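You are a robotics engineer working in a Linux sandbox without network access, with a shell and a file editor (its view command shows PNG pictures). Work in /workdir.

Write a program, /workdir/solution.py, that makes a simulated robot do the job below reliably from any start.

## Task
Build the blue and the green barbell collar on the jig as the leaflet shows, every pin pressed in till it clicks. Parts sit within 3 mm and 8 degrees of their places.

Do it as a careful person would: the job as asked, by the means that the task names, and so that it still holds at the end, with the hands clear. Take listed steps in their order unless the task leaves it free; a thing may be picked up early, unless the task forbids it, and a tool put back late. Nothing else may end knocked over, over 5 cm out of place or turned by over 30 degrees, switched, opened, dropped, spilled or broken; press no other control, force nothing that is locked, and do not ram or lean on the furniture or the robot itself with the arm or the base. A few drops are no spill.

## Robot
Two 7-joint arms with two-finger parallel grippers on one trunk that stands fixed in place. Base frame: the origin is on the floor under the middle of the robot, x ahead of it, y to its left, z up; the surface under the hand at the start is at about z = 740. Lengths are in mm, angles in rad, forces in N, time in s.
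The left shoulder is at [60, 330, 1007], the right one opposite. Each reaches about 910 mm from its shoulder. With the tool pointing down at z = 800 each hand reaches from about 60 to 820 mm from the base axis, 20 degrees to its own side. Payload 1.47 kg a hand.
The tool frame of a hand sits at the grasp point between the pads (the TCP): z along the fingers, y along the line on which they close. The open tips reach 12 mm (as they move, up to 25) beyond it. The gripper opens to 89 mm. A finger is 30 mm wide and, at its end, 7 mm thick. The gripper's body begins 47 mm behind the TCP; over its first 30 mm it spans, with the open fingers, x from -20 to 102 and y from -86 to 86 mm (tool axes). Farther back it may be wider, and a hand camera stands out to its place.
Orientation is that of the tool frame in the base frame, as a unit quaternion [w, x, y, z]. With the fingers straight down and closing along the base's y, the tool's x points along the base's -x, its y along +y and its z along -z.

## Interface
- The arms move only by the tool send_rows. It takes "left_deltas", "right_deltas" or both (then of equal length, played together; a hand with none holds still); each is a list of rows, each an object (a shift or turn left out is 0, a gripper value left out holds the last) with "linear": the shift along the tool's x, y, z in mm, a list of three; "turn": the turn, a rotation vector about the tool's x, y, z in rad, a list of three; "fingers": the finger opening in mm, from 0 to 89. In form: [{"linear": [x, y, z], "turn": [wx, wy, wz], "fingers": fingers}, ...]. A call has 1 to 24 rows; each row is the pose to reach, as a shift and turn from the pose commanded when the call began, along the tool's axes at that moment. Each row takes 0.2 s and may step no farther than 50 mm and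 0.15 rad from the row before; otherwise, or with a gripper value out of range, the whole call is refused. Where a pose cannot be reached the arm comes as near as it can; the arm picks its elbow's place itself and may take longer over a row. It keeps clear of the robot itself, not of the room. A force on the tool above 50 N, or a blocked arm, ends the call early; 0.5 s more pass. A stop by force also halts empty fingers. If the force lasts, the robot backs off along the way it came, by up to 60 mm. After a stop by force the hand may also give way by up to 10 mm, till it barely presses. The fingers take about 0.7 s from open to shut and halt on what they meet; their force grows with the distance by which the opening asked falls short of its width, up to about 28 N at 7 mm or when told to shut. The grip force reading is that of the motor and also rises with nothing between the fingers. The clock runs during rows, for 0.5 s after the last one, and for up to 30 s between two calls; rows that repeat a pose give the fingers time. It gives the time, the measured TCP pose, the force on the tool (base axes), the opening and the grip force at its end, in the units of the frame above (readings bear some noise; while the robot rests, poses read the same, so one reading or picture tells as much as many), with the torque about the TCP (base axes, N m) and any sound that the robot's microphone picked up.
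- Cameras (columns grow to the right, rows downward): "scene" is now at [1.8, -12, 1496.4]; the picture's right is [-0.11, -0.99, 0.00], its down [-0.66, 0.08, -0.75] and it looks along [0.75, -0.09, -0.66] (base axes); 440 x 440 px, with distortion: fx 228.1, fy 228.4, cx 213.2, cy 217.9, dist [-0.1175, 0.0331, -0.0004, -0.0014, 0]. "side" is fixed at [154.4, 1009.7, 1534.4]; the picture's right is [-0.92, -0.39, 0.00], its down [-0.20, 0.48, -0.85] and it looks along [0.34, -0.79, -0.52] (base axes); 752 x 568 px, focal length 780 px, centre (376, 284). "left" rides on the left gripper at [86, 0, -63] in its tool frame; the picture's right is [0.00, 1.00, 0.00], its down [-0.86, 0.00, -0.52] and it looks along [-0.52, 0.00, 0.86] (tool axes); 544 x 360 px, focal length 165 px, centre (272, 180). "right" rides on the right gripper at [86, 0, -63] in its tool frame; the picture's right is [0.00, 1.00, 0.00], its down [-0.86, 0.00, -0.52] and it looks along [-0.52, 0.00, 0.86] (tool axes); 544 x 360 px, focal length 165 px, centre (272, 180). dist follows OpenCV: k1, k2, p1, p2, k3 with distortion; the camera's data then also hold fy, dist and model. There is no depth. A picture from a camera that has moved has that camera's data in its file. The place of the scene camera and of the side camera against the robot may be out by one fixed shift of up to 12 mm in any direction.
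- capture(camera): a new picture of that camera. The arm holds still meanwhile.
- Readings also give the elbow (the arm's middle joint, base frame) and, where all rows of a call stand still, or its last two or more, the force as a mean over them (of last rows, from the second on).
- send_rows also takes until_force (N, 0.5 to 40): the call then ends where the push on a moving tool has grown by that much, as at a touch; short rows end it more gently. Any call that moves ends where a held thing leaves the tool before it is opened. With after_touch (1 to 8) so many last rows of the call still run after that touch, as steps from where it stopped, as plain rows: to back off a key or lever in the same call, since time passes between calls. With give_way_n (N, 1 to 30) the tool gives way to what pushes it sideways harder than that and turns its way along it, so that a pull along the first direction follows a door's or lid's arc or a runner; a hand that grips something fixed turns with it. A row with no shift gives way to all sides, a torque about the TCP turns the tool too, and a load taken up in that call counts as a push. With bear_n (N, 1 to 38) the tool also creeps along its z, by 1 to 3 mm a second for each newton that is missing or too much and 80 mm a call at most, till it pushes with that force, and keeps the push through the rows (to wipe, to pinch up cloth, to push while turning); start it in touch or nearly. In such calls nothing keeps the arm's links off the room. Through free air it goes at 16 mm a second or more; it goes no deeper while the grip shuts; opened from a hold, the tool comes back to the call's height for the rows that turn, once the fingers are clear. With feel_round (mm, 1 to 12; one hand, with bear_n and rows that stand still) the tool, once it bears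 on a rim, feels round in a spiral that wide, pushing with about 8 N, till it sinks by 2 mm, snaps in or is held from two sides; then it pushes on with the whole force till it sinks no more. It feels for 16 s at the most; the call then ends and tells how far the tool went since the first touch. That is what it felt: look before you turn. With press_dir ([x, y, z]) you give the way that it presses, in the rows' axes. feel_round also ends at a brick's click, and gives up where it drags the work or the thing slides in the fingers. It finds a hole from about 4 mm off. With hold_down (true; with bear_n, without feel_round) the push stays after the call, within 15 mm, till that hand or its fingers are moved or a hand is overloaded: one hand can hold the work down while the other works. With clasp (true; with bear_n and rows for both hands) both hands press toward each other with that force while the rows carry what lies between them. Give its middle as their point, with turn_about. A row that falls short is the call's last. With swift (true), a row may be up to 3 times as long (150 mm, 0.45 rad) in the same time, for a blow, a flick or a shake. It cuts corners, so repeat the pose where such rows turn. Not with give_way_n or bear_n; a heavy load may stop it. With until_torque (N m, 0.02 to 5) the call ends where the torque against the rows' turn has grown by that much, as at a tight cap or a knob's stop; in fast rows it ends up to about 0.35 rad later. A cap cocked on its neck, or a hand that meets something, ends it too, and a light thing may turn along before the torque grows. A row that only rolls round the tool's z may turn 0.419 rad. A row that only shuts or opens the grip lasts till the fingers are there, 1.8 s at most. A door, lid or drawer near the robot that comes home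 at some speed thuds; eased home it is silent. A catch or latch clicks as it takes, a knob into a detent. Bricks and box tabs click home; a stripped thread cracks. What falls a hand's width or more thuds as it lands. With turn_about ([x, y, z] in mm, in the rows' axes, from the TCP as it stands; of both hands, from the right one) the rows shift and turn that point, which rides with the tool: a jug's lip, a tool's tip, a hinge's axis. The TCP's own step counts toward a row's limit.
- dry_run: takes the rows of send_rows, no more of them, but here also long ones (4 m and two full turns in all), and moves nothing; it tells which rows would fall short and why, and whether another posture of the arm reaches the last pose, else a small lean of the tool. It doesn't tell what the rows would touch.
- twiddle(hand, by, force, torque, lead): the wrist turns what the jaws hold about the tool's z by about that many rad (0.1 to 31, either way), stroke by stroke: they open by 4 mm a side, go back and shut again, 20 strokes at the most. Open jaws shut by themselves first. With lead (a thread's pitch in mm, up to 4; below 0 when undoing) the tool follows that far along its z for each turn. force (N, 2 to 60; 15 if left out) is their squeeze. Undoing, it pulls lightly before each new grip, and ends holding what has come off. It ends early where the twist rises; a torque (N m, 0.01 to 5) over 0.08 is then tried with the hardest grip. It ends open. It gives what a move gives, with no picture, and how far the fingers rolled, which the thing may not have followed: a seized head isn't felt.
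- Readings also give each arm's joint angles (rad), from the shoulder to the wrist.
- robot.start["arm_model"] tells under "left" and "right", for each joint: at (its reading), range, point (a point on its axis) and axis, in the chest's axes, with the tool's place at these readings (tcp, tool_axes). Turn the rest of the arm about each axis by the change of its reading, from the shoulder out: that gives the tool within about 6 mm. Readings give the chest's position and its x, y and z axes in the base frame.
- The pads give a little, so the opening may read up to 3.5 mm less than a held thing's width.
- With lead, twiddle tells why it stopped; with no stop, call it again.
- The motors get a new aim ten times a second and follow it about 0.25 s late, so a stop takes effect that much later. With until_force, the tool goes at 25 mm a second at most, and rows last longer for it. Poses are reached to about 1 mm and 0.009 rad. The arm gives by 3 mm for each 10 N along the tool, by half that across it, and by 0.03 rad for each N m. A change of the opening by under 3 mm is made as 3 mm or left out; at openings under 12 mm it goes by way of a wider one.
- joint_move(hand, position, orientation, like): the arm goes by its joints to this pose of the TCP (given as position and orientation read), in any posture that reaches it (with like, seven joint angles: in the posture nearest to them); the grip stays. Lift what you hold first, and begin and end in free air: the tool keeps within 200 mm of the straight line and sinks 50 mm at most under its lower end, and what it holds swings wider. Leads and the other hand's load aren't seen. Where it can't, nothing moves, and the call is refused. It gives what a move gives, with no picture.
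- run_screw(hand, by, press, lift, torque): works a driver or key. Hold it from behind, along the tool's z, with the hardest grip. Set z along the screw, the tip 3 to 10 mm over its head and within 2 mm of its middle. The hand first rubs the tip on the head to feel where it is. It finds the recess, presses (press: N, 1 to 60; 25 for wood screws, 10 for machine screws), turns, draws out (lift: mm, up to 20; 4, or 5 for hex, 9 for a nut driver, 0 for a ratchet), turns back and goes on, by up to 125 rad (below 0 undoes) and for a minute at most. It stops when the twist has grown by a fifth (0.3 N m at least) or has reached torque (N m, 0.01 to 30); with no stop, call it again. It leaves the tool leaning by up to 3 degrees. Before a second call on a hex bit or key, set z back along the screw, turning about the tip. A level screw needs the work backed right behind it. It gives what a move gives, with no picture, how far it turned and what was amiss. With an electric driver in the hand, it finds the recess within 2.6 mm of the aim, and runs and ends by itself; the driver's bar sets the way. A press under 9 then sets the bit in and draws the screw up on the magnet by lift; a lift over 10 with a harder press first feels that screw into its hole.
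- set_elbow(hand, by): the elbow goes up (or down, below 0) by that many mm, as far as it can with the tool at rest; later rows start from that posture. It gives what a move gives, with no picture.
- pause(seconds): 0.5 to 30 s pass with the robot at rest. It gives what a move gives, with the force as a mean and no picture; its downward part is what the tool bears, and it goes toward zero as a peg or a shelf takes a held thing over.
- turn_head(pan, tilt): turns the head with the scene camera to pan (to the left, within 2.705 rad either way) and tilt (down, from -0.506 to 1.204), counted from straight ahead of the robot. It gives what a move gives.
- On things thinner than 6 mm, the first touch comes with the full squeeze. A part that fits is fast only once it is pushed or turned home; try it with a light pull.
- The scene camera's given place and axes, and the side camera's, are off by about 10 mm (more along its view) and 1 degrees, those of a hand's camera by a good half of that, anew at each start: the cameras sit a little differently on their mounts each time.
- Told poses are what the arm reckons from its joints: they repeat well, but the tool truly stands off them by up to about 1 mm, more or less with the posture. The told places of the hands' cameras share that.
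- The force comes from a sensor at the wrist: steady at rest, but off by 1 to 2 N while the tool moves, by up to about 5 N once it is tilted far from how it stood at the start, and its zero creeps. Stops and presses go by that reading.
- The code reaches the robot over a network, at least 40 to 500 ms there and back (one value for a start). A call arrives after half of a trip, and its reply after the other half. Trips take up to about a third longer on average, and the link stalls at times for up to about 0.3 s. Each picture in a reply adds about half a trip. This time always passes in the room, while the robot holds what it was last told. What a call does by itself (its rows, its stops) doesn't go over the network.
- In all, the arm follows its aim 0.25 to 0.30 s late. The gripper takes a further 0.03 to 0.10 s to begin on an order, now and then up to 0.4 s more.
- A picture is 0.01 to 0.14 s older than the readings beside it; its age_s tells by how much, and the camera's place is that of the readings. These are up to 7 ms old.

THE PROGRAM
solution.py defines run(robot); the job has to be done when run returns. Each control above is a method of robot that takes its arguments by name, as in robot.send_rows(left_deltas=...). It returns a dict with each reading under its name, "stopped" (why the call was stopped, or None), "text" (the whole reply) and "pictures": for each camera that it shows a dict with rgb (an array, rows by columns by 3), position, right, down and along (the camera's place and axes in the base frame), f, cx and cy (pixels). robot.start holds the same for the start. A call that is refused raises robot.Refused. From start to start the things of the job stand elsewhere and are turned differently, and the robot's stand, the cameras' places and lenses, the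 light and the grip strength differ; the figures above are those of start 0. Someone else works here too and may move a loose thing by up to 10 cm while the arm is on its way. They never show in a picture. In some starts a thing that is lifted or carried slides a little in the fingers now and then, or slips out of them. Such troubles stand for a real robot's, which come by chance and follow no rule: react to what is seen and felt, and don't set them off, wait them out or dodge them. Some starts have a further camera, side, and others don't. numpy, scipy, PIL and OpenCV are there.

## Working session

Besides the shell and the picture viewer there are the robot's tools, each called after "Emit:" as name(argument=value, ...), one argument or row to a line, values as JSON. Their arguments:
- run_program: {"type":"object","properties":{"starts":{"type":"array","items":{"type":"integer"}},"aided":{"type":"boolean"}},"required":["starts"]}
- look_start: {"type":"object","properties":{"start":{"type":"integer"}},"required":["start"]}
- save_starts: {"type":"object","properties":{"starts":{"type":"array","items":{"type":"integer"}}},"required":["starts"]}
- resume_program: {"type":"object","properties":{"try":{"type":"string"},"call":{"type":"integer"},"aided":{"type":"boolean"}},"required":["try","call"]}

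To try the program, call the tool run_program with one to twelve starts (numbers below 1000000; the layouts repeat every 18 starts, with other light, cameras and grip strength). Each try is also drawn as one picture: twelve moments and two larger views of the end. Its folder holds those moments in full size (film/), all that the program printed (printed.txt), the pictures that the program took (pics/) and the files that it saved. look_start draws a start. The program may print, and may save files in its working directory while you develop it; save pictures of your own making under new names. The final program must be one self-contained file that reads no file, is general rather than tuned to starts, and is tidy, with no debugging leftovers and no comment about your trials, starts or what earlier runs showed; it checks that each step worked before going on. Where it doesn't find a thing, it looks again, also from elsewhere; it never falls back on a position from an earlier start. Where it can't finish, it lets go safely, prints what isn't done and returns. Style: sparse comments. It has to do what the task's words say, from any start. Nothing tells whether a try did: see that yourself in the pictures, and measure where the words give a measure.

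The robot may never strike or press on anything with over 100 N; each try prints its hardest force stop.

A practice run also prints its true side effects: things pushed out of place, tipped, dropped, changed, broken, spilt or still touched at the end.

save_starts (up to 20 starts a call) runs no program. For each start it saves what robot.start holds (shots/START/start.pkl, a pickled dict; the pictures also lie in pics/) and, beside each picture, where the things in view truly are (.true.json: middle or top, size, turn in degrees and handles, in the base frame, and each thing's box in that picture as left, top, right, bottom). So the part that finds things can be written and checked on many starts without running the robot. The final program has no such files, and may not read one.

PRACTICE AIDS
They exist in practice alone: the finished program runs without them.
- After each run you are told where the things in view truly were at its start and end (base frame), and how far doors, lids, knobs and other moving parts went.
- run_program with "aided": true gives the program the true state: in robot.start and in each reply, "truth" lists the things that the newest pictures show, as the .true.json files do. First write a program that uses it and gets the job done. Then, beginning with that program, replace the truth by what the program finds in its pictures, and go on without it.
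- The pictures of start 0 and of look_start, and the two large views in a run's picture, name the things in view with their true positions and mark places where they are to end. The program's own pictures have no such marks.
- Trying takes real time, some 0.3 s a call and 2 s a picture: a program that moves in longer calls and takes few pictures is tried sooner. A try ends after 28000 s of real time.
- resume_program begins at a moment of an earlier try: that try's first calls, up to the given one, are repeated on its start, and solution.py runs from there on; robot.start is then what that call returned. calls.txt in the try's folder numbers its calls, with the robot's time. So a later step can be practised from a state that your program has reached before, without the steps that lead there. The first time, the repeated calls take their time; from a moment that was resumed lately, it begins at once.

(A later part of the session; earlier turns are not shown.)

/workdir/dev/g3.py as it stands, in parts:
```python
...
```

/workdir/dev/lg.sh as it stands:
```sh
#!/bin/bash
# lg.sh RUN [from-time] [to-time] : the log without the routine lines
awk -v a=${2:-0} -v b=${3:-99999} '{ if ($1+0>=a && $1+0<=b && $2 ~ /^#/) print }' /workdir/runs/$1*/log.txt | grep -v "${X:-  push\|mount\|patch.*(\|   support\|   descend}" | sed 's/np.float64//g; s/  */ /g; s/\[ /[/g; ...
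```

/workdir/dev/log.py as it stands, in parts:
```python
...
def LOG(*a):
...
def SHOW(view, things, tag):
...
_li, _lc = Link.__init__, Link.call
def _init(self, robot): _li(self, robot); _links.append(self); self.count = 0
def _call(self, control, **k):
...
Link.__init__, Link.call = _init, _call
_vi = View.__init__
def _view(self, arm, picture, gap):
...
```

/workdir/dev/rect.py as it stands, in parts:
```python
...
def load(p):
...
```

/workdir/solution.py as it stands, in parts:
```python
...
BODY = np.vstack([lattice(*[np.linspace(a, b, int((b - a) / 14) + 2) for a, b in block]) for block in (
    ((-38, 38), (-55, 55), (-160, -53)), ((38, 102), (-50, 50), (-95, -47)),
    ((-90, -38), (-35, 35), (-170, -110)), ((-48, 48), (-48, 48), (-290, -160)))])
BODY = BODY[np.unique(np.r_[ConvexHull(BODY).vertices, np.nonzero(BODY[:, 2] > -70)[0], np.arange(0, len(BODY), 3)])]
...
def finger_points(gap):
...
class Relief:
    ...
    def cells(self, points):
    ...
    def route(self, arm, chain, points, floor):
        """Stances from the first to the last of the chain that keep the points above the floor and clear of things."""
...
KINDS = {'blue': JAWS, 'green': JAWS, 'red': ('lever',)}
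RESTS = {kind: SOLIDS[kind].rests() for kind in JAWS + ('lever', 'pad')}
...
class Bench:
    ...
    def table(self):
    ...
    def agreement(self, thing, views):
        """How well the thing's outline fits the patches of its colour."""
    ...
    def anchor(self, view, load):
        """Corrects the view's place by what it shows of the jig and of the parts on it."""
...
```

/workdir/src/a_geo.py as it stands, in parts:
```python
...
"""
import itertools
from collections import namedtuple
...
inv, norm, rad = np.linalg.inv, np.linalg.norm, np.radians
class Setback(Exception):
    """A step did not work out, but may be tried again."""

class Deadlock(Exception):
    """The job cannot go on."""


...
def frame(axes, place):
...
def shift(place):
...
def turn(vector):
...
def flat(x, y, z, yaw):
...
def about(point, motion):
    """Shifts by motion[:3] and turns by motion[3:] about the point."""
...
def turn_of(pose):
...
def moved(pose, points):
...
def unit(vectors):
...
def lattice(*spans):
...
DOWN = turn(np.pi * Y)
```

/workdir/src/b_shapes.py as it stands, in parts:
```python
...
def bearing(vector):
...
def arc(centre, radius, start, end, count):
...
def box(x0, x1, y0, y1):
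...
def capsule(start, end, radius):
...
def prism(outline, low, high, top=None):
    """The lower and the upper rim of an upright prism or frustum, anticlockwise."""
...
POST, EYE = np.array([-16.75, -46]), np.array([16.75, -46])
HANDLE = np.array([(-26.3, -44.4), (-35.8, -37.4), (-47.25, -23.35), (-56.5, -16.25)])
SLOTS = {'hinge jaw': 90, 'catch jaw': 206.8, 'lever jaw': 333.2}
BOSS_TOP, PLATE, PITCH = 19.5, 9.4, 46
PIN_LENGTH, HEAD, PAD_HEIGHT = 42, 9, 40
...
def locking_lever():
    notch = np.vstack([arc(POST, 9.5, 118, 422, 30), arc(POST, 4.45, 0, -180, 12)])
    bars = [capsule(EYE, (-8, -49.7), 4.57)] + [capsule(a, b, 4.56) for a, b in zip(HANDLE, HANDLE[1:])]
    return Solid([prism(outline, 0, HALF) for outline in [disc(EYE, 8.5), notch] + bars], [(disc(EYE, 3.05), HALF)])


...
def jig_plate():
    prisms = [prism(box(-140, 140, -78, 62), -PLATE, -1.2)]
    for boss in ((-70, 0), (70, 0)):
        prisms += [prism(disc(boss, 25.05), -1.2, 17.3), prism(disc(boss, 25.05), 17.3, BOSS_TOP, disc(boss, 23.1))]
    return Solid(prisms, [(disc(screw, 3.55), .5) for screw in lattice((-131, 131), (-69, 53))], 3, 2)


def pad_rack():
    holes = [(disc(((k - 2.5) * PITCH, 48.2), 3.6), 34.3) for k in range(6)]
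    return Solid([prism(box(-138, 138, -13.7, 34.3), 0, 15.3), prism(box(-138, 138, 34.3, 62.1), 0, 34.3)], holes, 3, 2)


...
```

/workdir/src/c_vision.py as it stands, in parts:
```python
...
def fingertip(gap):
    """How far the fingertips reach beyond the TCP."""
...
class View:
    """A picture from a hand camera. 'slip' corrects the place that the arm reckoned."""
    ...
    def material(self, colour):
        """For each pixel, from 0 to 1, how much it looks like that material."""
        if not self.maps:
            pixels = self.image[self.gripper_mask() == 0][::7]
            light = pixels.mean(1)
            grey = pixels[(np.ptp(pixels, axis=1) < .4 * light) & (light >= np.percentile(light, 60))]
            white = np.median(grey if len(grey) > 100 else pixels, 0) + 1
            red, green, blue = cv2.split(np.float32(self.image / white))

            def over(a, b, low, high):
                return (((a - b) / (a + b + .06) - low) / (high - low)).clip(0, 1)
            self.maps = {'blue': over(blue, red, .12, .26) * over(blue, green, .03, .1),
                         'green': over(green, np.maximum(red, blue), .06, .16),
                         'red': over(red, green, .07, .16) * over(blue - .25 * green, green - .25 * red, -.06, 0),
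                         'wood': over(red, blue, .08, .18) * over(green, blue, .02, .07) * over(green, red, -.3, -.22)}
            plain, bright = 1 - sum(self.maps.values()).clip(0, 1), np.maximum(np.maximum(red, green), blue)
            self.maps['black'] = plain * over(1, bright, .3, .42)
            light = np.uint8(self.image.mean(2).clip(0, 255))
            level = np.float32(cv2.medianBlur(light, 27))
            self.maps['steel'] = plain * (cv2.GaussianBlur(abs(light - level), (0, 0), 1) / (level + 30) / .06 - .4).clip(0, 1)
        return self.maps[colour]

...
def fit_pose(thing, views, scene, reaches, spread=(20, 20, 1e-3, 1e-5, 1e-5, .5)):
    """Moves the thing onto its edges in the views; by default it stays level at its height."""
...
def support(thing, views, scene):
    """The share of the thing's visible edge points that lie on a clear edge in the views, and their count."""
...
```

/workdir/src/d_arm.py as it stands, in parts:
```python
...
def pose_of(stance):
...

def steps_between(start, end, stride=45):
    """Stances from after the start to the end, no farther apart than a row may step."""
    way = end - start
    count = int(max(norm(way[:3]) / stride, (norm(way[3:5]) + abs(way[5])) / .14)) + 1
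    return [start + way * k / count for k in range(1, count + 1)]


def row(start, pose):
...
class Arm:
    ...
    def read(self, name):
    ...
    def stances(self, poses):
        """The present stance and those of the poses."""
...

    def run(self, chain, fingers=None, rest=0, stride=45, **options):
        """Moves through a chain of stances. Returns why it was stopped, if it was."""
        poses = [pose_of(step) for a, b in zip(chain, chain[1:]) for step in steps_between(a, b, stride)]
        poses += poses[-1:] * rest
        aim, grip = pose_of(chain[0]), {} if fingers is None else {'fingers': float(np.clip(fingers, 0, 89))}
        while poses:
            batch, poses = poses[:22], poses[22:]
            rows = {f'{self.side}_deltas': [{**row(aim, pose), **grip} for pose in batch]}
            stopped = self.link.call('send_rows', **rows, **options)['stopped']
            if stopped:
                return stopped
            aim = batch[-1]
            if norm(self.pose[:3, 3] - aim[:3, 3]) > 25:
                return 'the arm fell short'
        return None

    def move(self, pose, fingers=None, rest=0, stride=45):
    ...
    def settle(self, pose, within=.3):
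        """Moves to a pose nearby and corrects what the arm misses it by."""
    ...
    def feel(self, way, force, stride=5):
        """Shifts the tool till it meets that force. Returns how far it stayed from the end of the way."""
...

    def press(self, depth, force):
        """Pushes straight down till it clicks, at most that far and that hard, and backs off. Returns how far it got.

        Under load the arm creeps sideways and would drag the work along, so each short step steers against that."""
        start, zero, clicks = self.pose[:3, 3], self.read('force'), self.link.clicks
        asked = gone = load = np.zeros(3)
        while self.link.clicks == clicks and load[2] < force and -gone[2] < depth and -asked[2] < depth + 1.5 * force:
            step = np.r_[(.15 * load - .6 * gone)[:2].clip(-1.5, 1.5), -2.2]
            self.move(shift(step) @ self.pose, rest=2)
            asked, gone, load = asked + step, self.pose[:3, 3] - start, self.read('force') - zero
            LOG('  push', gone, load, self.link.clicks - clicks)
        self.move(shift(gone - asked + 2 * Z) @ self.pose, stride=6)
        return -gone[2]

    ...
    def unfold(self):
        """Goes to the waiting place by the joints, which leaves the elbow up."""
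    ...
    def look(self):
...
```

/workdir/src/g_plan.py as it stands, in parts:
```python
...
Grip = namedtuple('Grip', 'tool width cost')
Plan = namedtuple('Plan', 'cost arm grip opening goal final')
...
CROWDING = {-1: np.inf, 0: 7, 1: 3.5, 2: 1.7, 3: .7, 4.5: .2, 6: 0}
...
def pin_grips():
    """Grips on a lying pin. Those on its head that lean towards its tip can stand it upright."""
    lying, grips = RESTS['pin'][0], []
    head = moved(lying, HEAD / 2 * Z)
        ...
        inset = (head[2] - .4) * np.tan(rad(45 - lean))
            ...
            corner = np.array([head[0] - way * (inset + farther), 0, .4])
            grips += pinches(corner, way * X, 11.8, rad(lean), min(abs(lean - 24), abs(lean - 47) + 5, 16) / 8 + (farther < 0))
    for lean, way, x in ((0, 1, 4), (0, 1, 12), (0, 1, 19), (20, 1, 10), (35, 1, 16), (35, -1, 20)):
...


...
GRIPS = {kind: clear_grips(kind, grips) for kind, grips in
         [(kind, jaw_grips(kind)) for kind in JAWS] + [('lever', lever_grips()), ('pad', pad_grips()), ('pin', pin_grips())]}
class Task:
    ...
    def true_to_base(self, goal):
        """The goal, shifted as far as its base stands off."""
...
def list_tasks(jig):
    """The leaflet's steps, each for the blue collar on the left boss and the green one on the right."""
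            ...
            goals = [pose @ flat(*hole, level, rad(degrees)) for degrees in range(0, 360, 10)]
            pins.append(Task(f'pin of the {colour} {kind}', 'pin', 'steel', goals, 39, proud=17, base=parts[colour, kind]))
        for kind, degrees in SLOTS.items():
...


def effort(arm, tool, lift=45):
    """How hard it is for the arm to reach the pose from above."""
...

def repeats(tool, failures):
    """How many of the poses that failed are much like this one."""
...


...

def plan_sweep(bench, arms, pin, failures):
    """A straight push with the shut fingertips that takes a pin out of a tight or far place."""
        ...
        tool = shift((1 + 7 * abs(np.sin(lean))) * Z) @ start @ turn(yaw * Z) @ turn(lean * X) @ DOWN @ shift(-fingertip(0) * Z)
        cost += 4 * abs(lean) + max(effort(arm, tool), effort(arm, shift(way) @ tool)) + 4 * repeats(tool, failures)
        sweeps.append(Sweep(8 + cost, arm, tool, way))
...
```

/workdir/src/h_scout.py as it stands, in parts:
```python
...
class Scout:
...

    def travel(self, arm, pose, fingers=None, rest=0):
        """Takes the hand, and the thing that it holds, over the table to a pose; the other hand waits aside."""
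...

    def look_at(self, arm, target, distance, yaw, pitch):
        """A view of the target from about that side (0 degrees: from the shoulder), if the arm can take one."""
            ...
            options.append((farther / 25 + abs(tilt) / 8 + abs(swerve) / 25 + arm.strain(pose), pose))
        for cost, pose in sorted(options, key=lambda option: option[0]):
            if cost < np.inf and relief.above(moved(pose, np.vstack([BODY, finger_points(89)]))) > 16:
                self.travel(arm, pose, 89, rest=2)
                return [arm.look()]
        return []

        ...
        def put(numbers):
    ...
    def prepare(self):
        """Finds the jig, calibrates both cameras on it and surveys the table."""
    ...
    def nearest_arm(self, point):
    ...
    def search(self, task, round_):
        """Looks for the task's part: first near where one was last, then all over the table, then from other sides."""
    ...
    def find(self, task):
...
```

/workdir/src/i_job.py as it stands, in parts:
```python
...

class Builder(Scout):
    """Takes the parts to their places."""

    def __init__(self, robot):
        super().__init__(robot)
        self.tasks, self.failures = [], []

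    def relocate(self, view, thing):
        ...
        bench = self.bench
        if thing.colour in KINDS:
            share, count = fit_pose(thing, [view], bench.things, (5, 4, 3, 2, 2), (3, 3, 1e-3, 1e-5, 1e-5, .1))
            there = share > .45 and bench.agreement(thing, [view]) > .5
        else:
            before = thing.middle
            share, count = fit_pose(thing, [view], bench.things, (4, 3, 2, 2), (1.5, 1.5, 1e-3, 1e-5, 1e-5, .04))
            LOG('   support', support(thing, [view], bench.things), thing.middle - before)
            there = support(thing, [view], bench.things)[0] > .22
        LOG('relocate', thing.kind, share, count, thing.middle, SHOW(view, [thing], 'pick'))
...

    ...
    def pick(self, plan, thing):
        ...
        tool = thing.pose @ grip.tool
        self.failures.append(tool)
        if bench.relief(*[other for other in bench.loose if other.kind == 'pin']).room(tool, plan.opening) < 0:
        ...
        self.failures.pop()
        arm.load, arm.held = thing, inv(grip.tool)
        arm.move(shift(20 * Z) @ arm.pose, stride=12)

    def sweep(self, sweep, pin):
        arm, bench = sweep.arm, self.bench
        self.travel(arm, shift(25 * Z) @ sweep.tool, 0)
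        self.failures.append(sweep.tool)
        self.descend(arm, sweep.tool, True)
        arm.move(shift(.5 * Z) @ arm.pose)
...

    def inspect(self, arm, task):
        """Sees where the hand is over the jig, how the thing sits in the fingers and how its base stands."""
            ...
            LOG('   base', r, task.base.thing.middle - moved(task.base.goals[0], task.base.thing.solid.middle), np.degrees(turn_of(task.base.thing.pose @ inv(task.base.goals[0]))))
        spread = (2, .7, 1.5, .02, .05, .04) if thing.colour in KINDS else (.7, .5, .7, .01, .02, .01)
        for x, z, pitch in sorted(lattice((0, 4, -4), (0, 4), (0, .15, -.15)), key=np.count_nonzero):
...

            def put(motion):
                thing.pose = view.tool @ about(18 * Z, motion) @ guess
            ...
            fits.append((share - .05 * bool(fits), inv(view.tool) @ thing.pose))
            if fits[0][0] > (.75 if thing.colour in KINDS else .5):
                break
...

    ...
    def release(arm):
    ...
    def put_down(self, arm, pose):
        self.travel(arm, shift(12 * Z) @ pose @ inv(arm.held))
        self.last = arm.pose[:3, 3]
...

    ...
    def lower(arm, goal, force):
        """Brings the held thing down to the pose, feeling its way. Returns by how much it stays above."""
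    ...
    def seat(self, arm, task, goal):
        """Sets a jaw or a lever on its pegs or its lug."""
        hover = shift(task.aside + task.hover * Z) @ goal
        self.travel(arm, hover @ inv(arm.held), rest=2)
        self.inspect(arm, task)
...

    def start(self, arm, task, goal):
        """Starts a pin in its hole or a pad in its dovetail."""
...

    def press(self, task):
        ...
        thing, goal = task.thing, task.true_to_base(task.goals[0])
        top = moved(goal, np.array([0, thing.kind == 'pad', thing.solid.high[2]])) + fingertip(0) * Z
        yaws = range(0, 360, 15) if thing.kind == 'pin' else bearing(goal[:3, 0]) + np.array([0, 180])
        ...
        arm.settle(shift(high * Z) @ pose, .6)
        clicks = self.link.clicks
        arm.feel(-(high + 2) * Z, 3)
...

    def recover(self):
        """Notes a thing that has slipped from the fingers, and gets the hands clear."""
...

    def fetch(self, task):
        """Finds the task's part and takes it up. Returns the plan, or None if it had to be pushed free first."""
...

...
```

View /workdir/v/a.png

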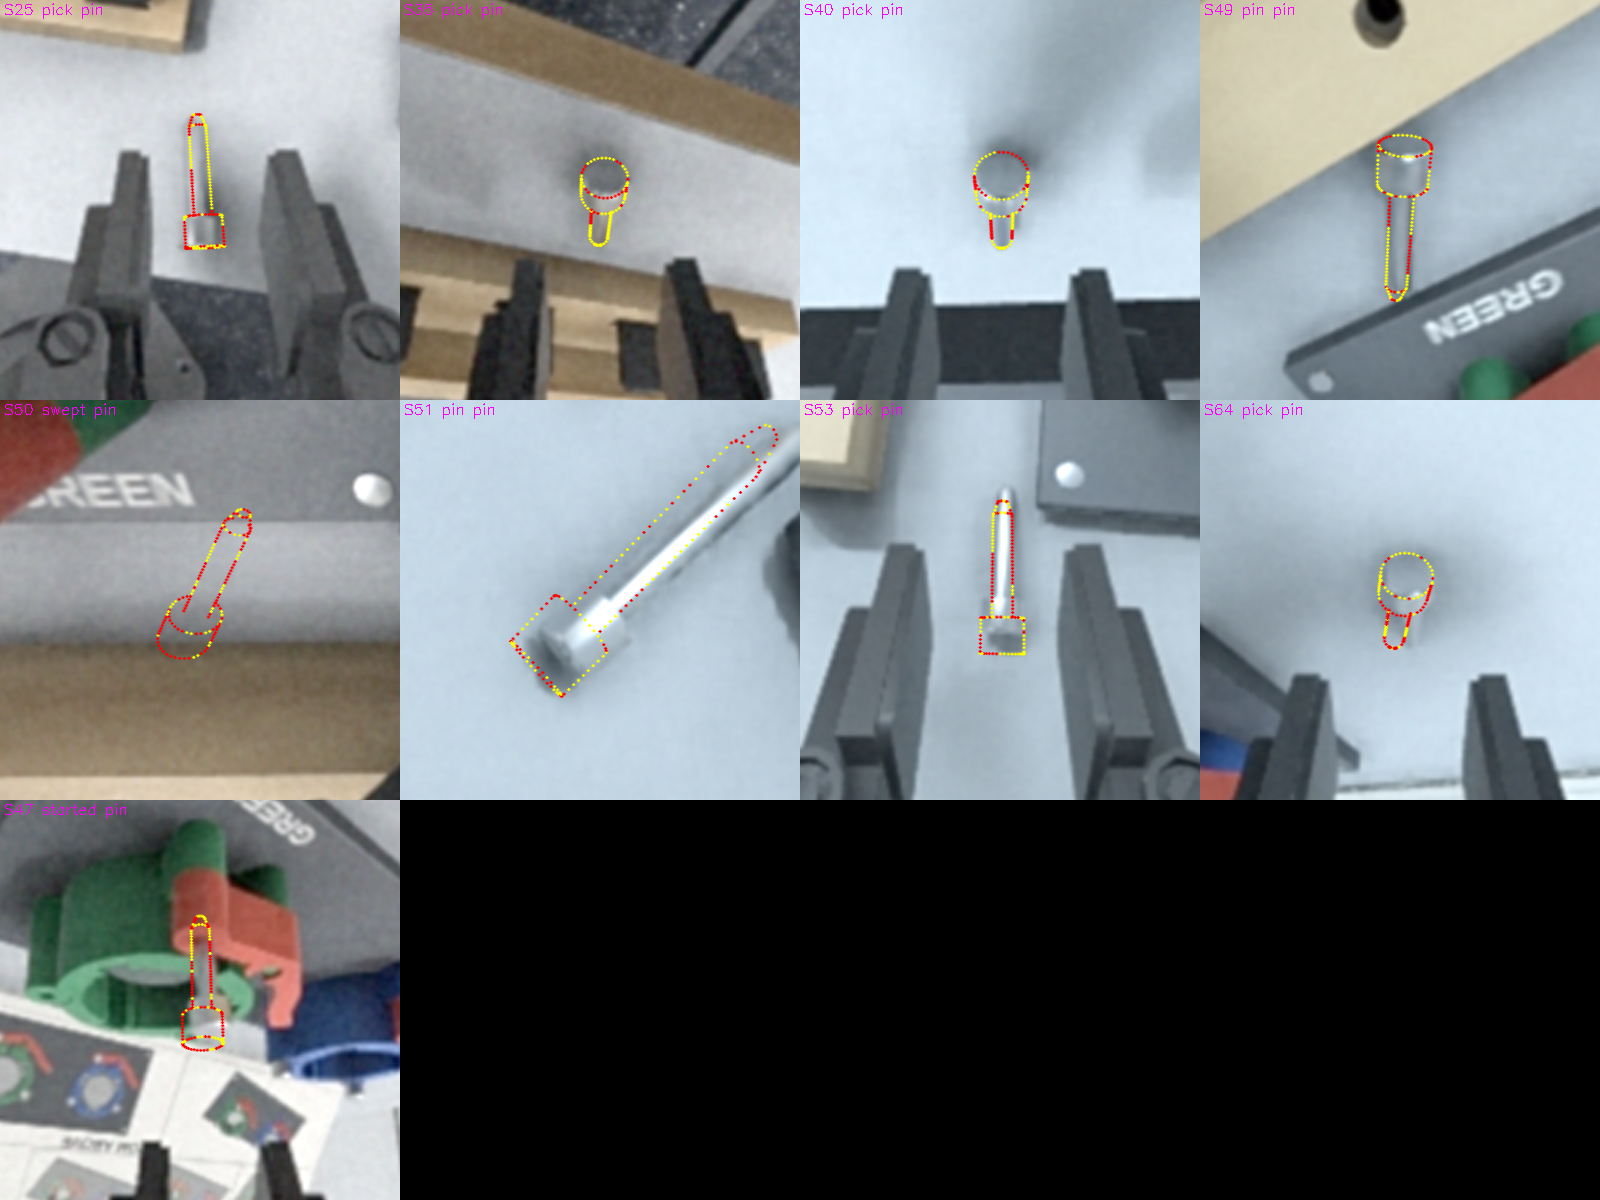

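```bash
cd /workdir
python - <<'E'
def sub(f,a,b,n=1):
    s=open(f).read(); assert s.count(a)>=1,(f,a); open(f,'w').write(s.replace(a,b) if n==0 else s.replace(a,b,n))
f='src/b_shapes.py'
sub(f,"19.5, 9.4, 46","19.5, 10, 46")
sub(f,"prism(box(-140, 140, -78, 62), -PLATE, -1.2)","prism(box(-140, 140, -78, 62), -9.4, -1.2)")
sub(f,"48.2), 3.6), 34.3)","48.2), 3.6), 34.9)"); sub(f,"34.3), 0, 15.3)","34.3), 0, 15.9)"); sub(f,"62.1), 0, 34.3)","62.1), 0, 34.9)")
sub(f,"[(-26.3, -44.4), (-35.8, -37.4), (-47.25, -23.35), (-56.5, -16.25)]","[(-26.3, -45.5), (-36, -38.8), (-47.8, -25), (-57.25, -18.2)]")
sub(f,"np.vstack([arc(POST, 9.5, 118, 422, 30), arc(POST, 4.45, 0, -180, 12)])","np.vstack([arc(POST, 9.5, 119.5, 423.5, 30), arc(POST, 4.45, 1.5, -178.5, 12)]) - (0, .9)")
sub(f,"capsule(EYE, (-8, -49.7), 4.57)","capsule(EYE, (-7.9, -50.35), 4.57)")
f='src/c_vision.py'
sub(f,"over(blue, red, .12, .26) * over(blue, green, .03, .1)","over(blue, red, .08, .17) * over(blue, green, .03, .08)")
sub(f,"over(green, np.maximum(red, blue), .06, .16)","over(green, red, .06, .13) * over(green, blue, .02, .06)")
sub(f,"over(red, green, .07, .16)","over(red, green, .09, .18)")
f='src/d_arm.py'
sub(f,"def steps_between(start, end, stride=45):","def steps_between(start, end, stride=45, twist=.14):")
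sub(f,"abs(way[5])) / .14))","abs(way[5])) / twist))")
sub(f,'''    def run(self, chain,''','''    def reaches(self, chain):
        """Whether the arm, as it stands, could follow the chain of stances."""
        legs = [(a, b) for a, b in zip(chain, chain[1:]) if norm(b - a) > 1e-3]
        for twist in (.5, .8, 1.2, 2):
            poses = [pose_of(step) for a, b in legs for step in steps_between(a, b, 900, twist)]
            if len(poses) <= 24:
                break
        try:
            answer = self.link.robot.dry_run(**{f'{self.side}_deltas': [row(self.pose, pose) for pose in poses]})
        except self.link.robot.Refused as refusal:
            LOG('dry run refused', refusal)
            return True
        if answer.get(f'{self.side} hand would fall short'): LOG('   dry', len(poses), self.read('joint angles'), answer['text'][:250])
        return not answer.get(f'{self.side} hand would fall short')

    def run(self, chain,''')
f='src/g_plan.py'
s=open(f).read(); a=s.index("def repeats("); b=s.index("def plan_sweep(")
s=s[:a]+'''def shunned(arm, tool, failures):
    """A cost for coming near the poses in which that arm has failed."""
    return sum(8 * np.exp(-(norm((tool - pose)[:3] * (30, 30, 30, 1)) / 18) ** 2) for who, pose in failures if who is arm)


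class Planner:
    """Chooses the arm and the grip that take a thing to its goal, if need be by way of a free place on the table."""

    def __init__(self, bench, arms, task, thing, failures):
        self.bench, self.task, self.thing, self.failures = bench, task, thing, failures
        self.around, self.without = bench.relief(), bench.relief(thing)
        self.firm = bench.relief(*[other for other in bench.loose if other.kind == 'pin' and other is not thing])
        choices = list(itertools.product(arms, GRIPS[thing.kind]))
        self.choices = [(arm, grip, self.fittings(arm, grip)) for arm, grip in choices]
        self.picks = [self.pick_cost(arm, grip) for arm, grip in choices]

    def put_cost(self, arm, grip, pose):
        tool = pose @ grip.tool
        cost = effort(arm, tool)
        return cost if cost == np.inf else cost + CROWDING[self.without.room(tool, grip.width + 6)] / 2

    def pick_cost(self, arm, grip):
        """The cost of taking the thing so, and the opening for it. Pins nearby may be nudged."""
        tool = self.thing.pose @ grip.tool
        cost = effort(arm, tool) + grip.cost
        if cost == np.inf:
            return cost, 0
        return min((cost + (grip.width + 16 - opening) / 8
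                    + min(CROWDING[self.around.room(tool, opening)], CROWDING[self.firm.room(tool, opening)] + 4), opening)
                   for opening in grip.width + np.array([16, 12, 8]))

    def fittings(self, arm, grip):
        """The goals that the grip can take the thing to, with their costs."""
        costs = [self.put_cost(arm, grip, shift(self.task.proud * Z) @ goal) for goal in self.task.goals]
        return [(cost, goal, True) for cost, goal in zip(costs, self.task.goals) if cost < np.inf]

    @functools.cached_property
    def free_places(self):
        """Poses on the table with room all round from which the thing can go on to its goal, with their costs."""
        bench, solid, spots, chosen, places = self.bench, self.thing.solid, [], [], []
        room = cv2.distanceTransform(np.uint8(self.without.fine < bench.table + 1), cv2.DIST_L2, 5)
        for x, y in lattice(range(-340, 341, 20), range(-200, 101, 20)):
            spot = bench.spot(x, y)
            free = min(room[self.without.cells(spot)], y - bench.FRONT - 20, *[norm(spot - hint) - 25 for hint in bench.hints])
            if free > solid.radius + 12:
                cost = max(0, solid.radius + 50 - free) / 10 + norm(spot - self.thing.middle) / 200 + abs(spot[0] - 520) / 150
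                spots.append((cost, x > 0, spot))
        onward = sorted(((grip.cost + min(cost for cost, _, _ in fittings), arm, grip)
                         for arm, grip, fittings in self.choices if fittings), key=lambda option: option[0])[:16]
        for cost, side, spot in sorted(spots, key=lambda option: option[0]):
            if all(norm(spot - other) > 70 for _, other in chosen) and sum(side == other for other, _ in chosen) < 3:
                chosen.append((side, spot))
                for degrees in range(0, 360, 30):
                    pose = turn(rad(degrees) * Z) @ RESTS[self.thing.kind][0]
                    pose = shift(spot - moved(pose, solid.middle) * (1, 1, 0)) @ pose
                    more = min([extra + self.put_cost(arm, grip, pose) for extra, arm, grip in onward] + [50])
                    places.append((4 + cost + more, pose))
        return places

    def stagings(self, arm, grip):
        return [(cost + self.put_cost(arm, grip, pose), pose, False) for cost, pose in self.free_places]

    def plans(self, cost, arm, grip, opening, deliveries):
        return [Plan(cost + more + shunned(arm, pose @ grip.tool, self.failures), arm, grip, opening, pose, final)
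                for more, pose, final in deliveries if cost + more < np.inf]

    def plan(self):
        """The best way to take the thing from where it lies."""
        picks = sorted(((cost + shunned(arm, self.thing.pose @ grip.tool, self.failures), arm, grip, opening, fittings)
                        for (cost, opening), (arm, grip, fittings) in zip(self.picks, self.choices)), key=lambda pick: pick[0])
        plans = [plan for pick in picks for plan in self.plans(*pick)]
        if all(plan.cost > 7 for plan in plans):
            plans += [plan for cost, arm, grip, opening, _ in picks[:8]
                      for plan in self.plans(cost, arm, grip, opening, self.stagings(arm, grip))]
        return min(plans, key=lambda plan: plan.cost, default=None)

    def deliver(self, arm, misses):
        """The best place for the thing as it now sits in the fingers, after so many misses at its goal."""
        grip = Grip(inv(arm.held), arm.width, 0)
        plans = self.plans(2.5 * misses, arm, grip, 0, self.fittings(arm, grip))
        if all(plan.cost > 5 for plan in plans):
            plans += self.plans(0, arm, grip, 0, self.stagings(arm, grip))
        return min(plans, key=lambda plan: plan.cost, default=None)


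'''+s[b:]
s=s.replace("4 * repeats(tool, failures)","shunned(arm, tool, failures)")
s=s.replace("proud=17","proud=14")
s=s.replace("min(abs(lean - 24), abs(lean - 47) + 5, 16) / 8","min(abs(lean - 24), abs(lean - 47) + 8, 16) / 8")
open(f,'w').write(s)
sub('src/a_geo.py',"import itertools","import functools\nimport itertools")

f='src/h_scout.py'
s=open(f).read(); a=s.index("    def travel("); b=s.index("    def look_at(")
s=s[:a]+'''    def way_through(self, arm, poses, gaps):
        """Stances that take the hand, with these openings and the thing that it holds, over the table through the poses."""
        points = [BODY] + [finger_points(gap)[::3] for gap in gaps]
        if arm.load:
            points.append(moved(arm.held, arm.load.solid.points[::3]))
        chain, relief = arm.stances(poses), self.bench.relief()
        return chain[:1] + [stance for leg in zip(chain, chain[1:])
                            for stance in relief.route(arm, leg, np.vstack(points), self.bench.table + 36)[1:]]

    @staticmethod
    def follow(arm, way, fingers, rest):
        for leg, (start, end) in enumerate(zip(way, way[1:]), 2):
            if leg == len(way) or norm((end - start) * (1, 1, 1, 50, 50, 50)) > 1:
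                stopped = arm.run([start, end], fingers if leg > 2 else None, rest * (leg == len(way)), 35 if arm.load else 45)
                if stopped:
                    raise Setback(stopped)

    def park(self, arm):
        """Takes the hand out of the way and gives the arm its usual posture."""
        if not arm.waits:
            with contextlib.suppress(Setback):
                self.follow(arm, self.way_through(arm, [arm.waiting], [arm.gap]), None, 0)
            if arm.pose[2, 3] > self.bench.table + 110:
                arm.unfold()

    def can_reach(self, arm, poses, gaps, sink=0):
        """Whether the arm can go through the poses and then that far down, if need be from its usual posture."""
        self.park(self.arms[arm is self.arms[0]])
        for _ in range(2):
            way = self.way_through(arm, poses, gaps)
            if arm.reaches(way + [way[-1] - np.r_[sink * Z, 0 * Z]]):
                return True
            if arm.waits:
                break
            self.park(arm)
        return False

    def travel(self, arm, pose, fingers=None, rest=0, sink=0):
        gaps = [arm.gap] + [fingers] * (fingers is not None)
        if not self.can_reach(arm, [pose], gaps, sink):
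            raise Setback(f'the {arm.side} arm does not reach there')
        self.follow(arm, self.way_through(arm, [pose], gaps), fingers, rest)

'''+s[b:]
s=s.replace('''        for cost, pose in sorted(options, key=lambda option: option[0]):
            if cost < np.inf and relief.above(moved(pose, np.vstack([BODY, finger_points(89)]))) > 16:
                self.travel(arm, pose, 89, rest=2)
                return [arm.look()]
        return []''','''        poses = (pose for cost, pose in sorted(options, key=lambda option: option[0])
                 if cost < np.inf and relief.above(moved(pose, np.vstack([BODY, finger_points(89)]))) > 16)
        for pose in itertools.islice(poses, 0, 30, 6):
            with contextlib.suppress(Setback):
                self.travel(arm, pose, 89, rest=2)
                return [arm.look()]
        return []''')
open(f,'w').write(s)
sub('src/a_geo.py',"import functools","import contextlib\nimport functools")

f='src/i_job.py'
sub(f,"there = share > .45 and bench.agreement(thing, [view]) > .5","there = share > .7 or share > .45 and bench.agreement(thing, [view]) > .5")
sub(f,"self.failures.append(tool)","self.failures.append((arm, tool))")
sub(f,"self.failures.append(sweep.tool)","self.failures.append((arm, sweep.tool))")
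sub(f,"arm.load, arm.held = thing, inv(grip.tool)","arm.load, arm.held = thing, inv(frame(tool[:3, :3], arm.pose[:3, 3])) @ thing.pose\n        arm.held[1, 3] = inv(grip.tool)[1, 3]")
sub(f,"""        self.travel(arm, shift(25 * Z) @ sweep.tool, 0)
        self.failures.append((arm, sweep.tool))
""","""        self.failures.append((arm, sweep.tool))
        self.travel(arm, shift(25 * Z) @ sweep.tool, 0, sink=25)
""")
s=open(f).read()
a=s.index("        spread = (2, .7, 1.5"); b=s.index("            def put(motion):")
s=s[:a]+'''        if thing.colour in KINDS:
            spread, good, slides = (2, .7, 1.5, .02, .05, .04), .75, lattice((0, 4, -4), [0], (0, 4), [0], (0, .15, -.15), [0])
        else:
            spread, good, slides = (1, .5, 1, .01, .02, .01), .55, np.outer((0, 3, -3, 6, -6), np.r_[arm.held[:3, 2], 0 * Z])
        for slide in slides:
            guess = about(18 * Z, slide) @ arm.held

'''+s[b:]
s=s.replace("if fits[0][0] > (.75 if thing.colour in KINDS else .5):","if fits[0][0] > good:")
s=s.replace("self.travel(arm, shift(12 * Z) @ pose @ inv(arm.held))","self.travel(arm, shift(12 * Z) @ pose @ inv(arm.held), sink=12)")
s=s.replace("self.travel(arm, hover @ inv(arm.held), rest=2)","self.travel(arm, hover @ inv(arm.held), rest=2, sink=task.hover)")
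a=s.index("    def start(self"); b=s.index("    def press(self")
s=s[:a]+'''    def probe(self, arm, task, goal):
        """Tries the aim and then the places around it till the held pin or pad goes in."""
        across = unit(arm.pose[:3, 1] * (1, 1, 0))
        along, entry, height = np.cross(across, Z), task.hover - 6, task.hover
        for offset in PROBES[task.kind]:
            aim = shift(task.aside + offset @ np.array([along, across])) @ goal
            arm.settle(shift(height * Z) @ aim @ inv(arm.held))
            proud = task.proud + self.lower(arm, shift(task.proud * Z) @ aim, 5)
            LOG('probe', offset, proud, (inv(goal) @ arm.pose @ arm.held)[:3, 3], arm.read('force'))
            if not arm.holds:
                raise Setback(f'the {task.kind} has slipped')
            if proud < entry - 6.5 and (proud > task.proud + 1 or norm(offset) < 2.5):
                return
            height = max(proud, entry) + 2.5
            arm.move(shift((height - proud) * Z) @ arm.pose, stride=8)
        raise Setback('it does not find its way in')

    def start(self, arm, task, goal):
        """Starts a pin in its hole or a pad in its dovetail."""
        self.travel(arm, shift(task.aside + task.hover * Z) @ goal @ inv(arm.held), rest=2, sink=task.hover - task.proud)
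        self.inspect(arm, task)
        self.probe(arm, task, task.true_to_base(goal))
        task.thing = self.release(arm)
        self.bench.fitted.append(task.thing)
        view = arm.look()
        LOG('started', support(task.thing, [view], self.bench.things), SHOW(view, [task.thing], 'started'))

    def fingertips_to(self, points, yaws, left_out, high):
        """Brings the shut fingertips of the handier arm that high over the first of the points. Returns arm and pose."""
        relief, options = self.bench.relief(left_out), []
        for arm, yaw in itertools.product(self.arms, yaws):
            poses = [flat(*point + fingertip(0) * Z, rad(yaw)) @ DOWN for point in points]
            if all(relief.above(moved(pose, BODY)) > 6 for pose in poses):
                here, there = arm.stances(poses[:1])
                options.append((effort(arm, poses[0]) + arm.waits + abs(there[5] - here[5]) / 5, arm, poses[0]))
        for cost, arm, pose in sorted(options, key=lambda option: option[0])[:8]:
            if cost < np.inf and self.can_reach(arm, [shift(high * Z) @ pose], [arm.gap, 0], high):
                self.travel(arm, shift(high * Z) @ pose, 0)
                arm.settle(shift(high * Z) @ pose, .6)
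                return arm, pose
        raise Setback('no arm reaches there')

'''+s[b:]
a=s.index("        top = moved(goal, np.array([0, thing.kind"); b=s.index("        clicks = self.link.clicks")
s=s[:a]+'''        top, high = moved(goal, np.array([0, thing.kind == 'pad', thing.solid.high[2]])), thing.pose[2, 3] - goal[2, 3] + 8
        yaws = range(0, 360, 15) if thing.kind == 'pin' else bearing(goal[:3, 0]) + np.array([0, 180])
        arm, pose = self.fingertips_to([top], yaws, thing, high)
'''+s[b:]
a=s.index("    def recover(self")
s=s[:a]+'''    def survey_collar(self, tasks):
        """Fits a collar's jaws and lever to two views of it. Returns how far each stands from its place."""
        bench, centre = self.bench, tasks[0].goals[0][:3, 3] + 30 * Z
        arm = self.nearest_arm(centre)
        views = [view for yaw in (60, 160) for view in self.look_at(arm, centre, 135, yaw, 0)]
        for view in views:
            bench.anchor(view, [])
        offs = []
        for task in tasks:
            thing = task.thing
            share, _ = fit_pose(thing, views, bench.things, (6, 4, 3, 2, 2), (2, 2, 1, .01, .01, .1))
            off = norm(moved(thing.pose, thing.solid.hull) - moved(task.goals[0], thing.solid.hull), axis=1).max()
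            offs.append(off if share > .5 else np.inf)
            LOG('collar', task.name, share, off, thing.middle - moved(task.goals[0], thing.solid.middle), np.degrees(turn_of(inv(task.goals[0]) @ thing.pose)))
        LOG(SHOW(views[0], [task.thing for task in tasks] + bench.fitted, 'collar'))
        return offs

    def close_lever(self, task):
        """Swings a pinned lever back onto its post by its handle."""
        out = np.r_[unit(HANDLE[3] - HANDLE[2]), 0]
        spot = np.r_[HANDLE[2], 7] + 6 * out + 11.5 * np.cross(Z, out)
        start, end = moved(task.thing.pose, spot + 5 * np.cross(Z, out)), moved(task.goals[0], spot)
        yaws = bearing(task.goals[0][:3, :3] @ out) + np.array([0, 180])
        arm, pose = self.fingertips_to([start, end], yaws, task.thing, 22)
        if arm.feel(-22 * Z, 3) > 4:
            raise Setback('the fingers met something beside the lever')
        way = (end - arm.pose[:3, 3]) * (1, 1, 0)
        left = arm.feel(way, 2, 1.5)
        LOG('close lever', way, left)
        arm.move(shift(-3 * unit(way)) @ arm.pose)
        arm.move(shift(45 * Z) @ arm.pose)

    def finish(self):
        """Checks both collars; a lever that has swung out on its pin is closed."""
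        for tasks in (self.tasks[0:8:2], self.tasks[1:8:2]):
            for _ in range(4):
                offs = self.survey_collar(tasks)
                if not 2.5 < offs[-1] < np.inf:
                    break
                try:
                    self.close_lever(tasks[-1])
                except Setback:
                    self.recover()

'''+s[a:]
a=s.index("    def fetch(self")
s=s[:a]+'''    def choose(self, planner):
        """The best plan that the arm can follow, or a sweep if that serves a pin better."""
        task, thing = planner.task, planner.thing
        for _ in range(12):
            plan = planner.plan()
            if thing.kind == 'pin' and (plan is None or plan.cost > 9):
                sweep = plan_sweep(self.bench, self.arms, thing, self.failures)
                if sweep and (plan is None or sweep.cost < plan.cost):
                    return sweep
            if plan is None:
                break
            arm, tools = plan.arm, [thing.pose @ plan.grip.tool, shift(task.proud * plan.final * Z) @ plan.goal @ plan.grip.tool]
            above = [shift(40 * Z) @ tool for tool in tools]
            if not self.can_reach(arm, above[:1], [arm.gap], 40):
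                self.failures.append((arm, tools[0]))
            elif not self.can_reach(arm, above, [arm.gap], 40):
                self.failures.append((arm, plan.goal @ plan.grip.tool))
            else:
                return plan
        raise Deadlock('no grip reaches its part')

    def fetch(self, task):
        """Finds the task's part and takes it up, or else pushes it to where it can be taken."""
        thing = self.find(task)
        self.last, self.misses = thing.middle, 0
        self.planner = Planner(self.bench, self.arms, task, thing, self.failures)
        plan = self.choose(self.planner)
        if isinstance(plan, Sweep):
            LOG('SWEEP', plan.arm.side, plan.cost, plan.way)
            self.sweep(plan, thing)
        else:
            LOG('PLAN', task.name, plan.arm.side, plan.cost, plan.final, 'opening', plan.opening, 'lean', np.degrees(np.arccos(-(thing.pose @ plan.grip.tool)[2, 2])), np.degrees(np.arccos(-(plan.goal @ plan.grip.tool)[2, 2])))
            self.pick(plan, thing)

    def deliver(self, arm, task):
        """Takes the held part to its goal, or else to a place where it can be gripped anew."""
        plan = self.planner.deliver(arm, self.misses)
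        if plan is None:
            raise Deadlock('there is no place for its part')
        LOG('deliver', plan.cost, plan.final)
        try:
            if not plan.final:
                self.put_down(arm, plan.goal)
            elif task.base:
                self.start(arm, task, plan.goal)
            else:
                self.seat(arm, task, plan.goal)
        except OutOfReach:
            self.failures.append((arm, plan.goal @ plan.grip.tool))
        except Setback:
            self.misses += 1
            raise

    def carry_out(self, task):
        self.last, self.failures = None, []
        for _ in range(30):
            carrier = [arm for arm in self.arms if arm.load]
            try:
                if task.thing:
                    self.press(task)
                elif carrier:
                    self.deliver(carrier[0], task)
                else:
                    self.fetch(task)
            except Setback as setback:
                LOG('SETBACK', setback)
                self.recover()
            if task.done:
                return
        raise Deadlock('it went wrong too often')

    def build(self):
        self.prepare()
        self.tasks = list_tasks(self.bench.jig)
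        for task in self.tasks:
            if task is self.tasks[8]:
                self.search(task, 1)
            self.carry_out(task)
        self.finish()
        for arm in self.arms:
            self.park(arm)


def run(robot):
    Builder(robot).build()
'''
s=s.replace("self.tasks, self.failures = [], []","self.tasks, self.failures, self.planner, self.misses = [], [], None, 0")
s=s.replace('class Builder(Scout):','''# Where a pin's or a pad's tip is tried in turn, from the aim: along the fingers' faces and across them.
PROBES = {'pin': sorted(lattice(np.arange(-3, 4) * 2.3, (0, 2, -2)), key=lambda offset: norm(offset * (1, 1.5)))[:17],
          'pad': sorted(lattice((0, 1.8, -1.8, 3.6, -3.6), (0, 1, -1)), key=lambda offset: norm(offset * (1, 1.5)))[:11]}


class Builder(Scout):''')
open(f,'w').write(s)
sub('src/h_scout.py',"raise Setback(f'the {arm.side} arm does not reach there')","raise OutOfReach(f'the {arm.side} arm does not reach there')")
sub('src/a_geo.py','class Deadlock(','class OutOfReach(Setback):\n    """The arm cannot get to a pose."""\n\n\nclass Deadlock(')
sub('dev/log.py',"_links.append(self); self.count = 0","_links.append(self); self.count = 0")
sub('dev/log.py',"_vi = View.__init__","_ar = Arm.reaches\ndef _reaches(self, chain): self.link.count += 1; return _ar(self, chain)\nArm.reaches = _reaches\n_vi = View.__init__")
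E
grep -n -A3 "dry_run\|fall short" runs/00*/printed.txt | head -12 | cut -c1-250; python dev/build.py dev/log.py; python -m pyflakes solution.py 2>&1 | head
```

```text
runs/005_start0/printed.txt:120:{'stopped': None, 'text': 'right hand would fall short: row 2 (row 2: the arm is stretched; short by 90.0 mm and 0.0 rad; no clear posture reaches the last pose from here; it does with the tool turned by [0.0, -0.524, 
1839 lines
python3.13: No module named pyflakes
```

```bash
cd /workdir && wc -l src/*.py dev/*.py
```

```text
    88 src/a_geo.py
   214 src/b_shapes.py
   268 src/c_vision.py
   200 src/d_arm.py
    73 src/e_room.py
   172 src/f_bench.py
   234 src/g_plan.py
   186 src/h_scout.py
   368 src/i_job.py
    42 dev/base.py
     5 dev/build.py
    40 dev/cal_proto.py
    17 dev/e1.py
    31 dev/e2.py
    31 dev/e3.py
    32 dev/e4.py
    12 dev/e5.py
    12 dev/e6.py
    35 dev/f1.py
    23 dev/f2.py
    57 dev/f3.py
    59 dev/f4.py
   145 dev/fitshape.py
    16 dev/g1.py
    23 dev/g2.py
    12 dev/g3.py
    70 dev/lib.py
    34 dev/log.py
    19 dev/pinplans.py
    26 dev/plans.py
    31 dev/rect.py
    10 dev/show.py
    12 dev/x1.py
  2597 total
```

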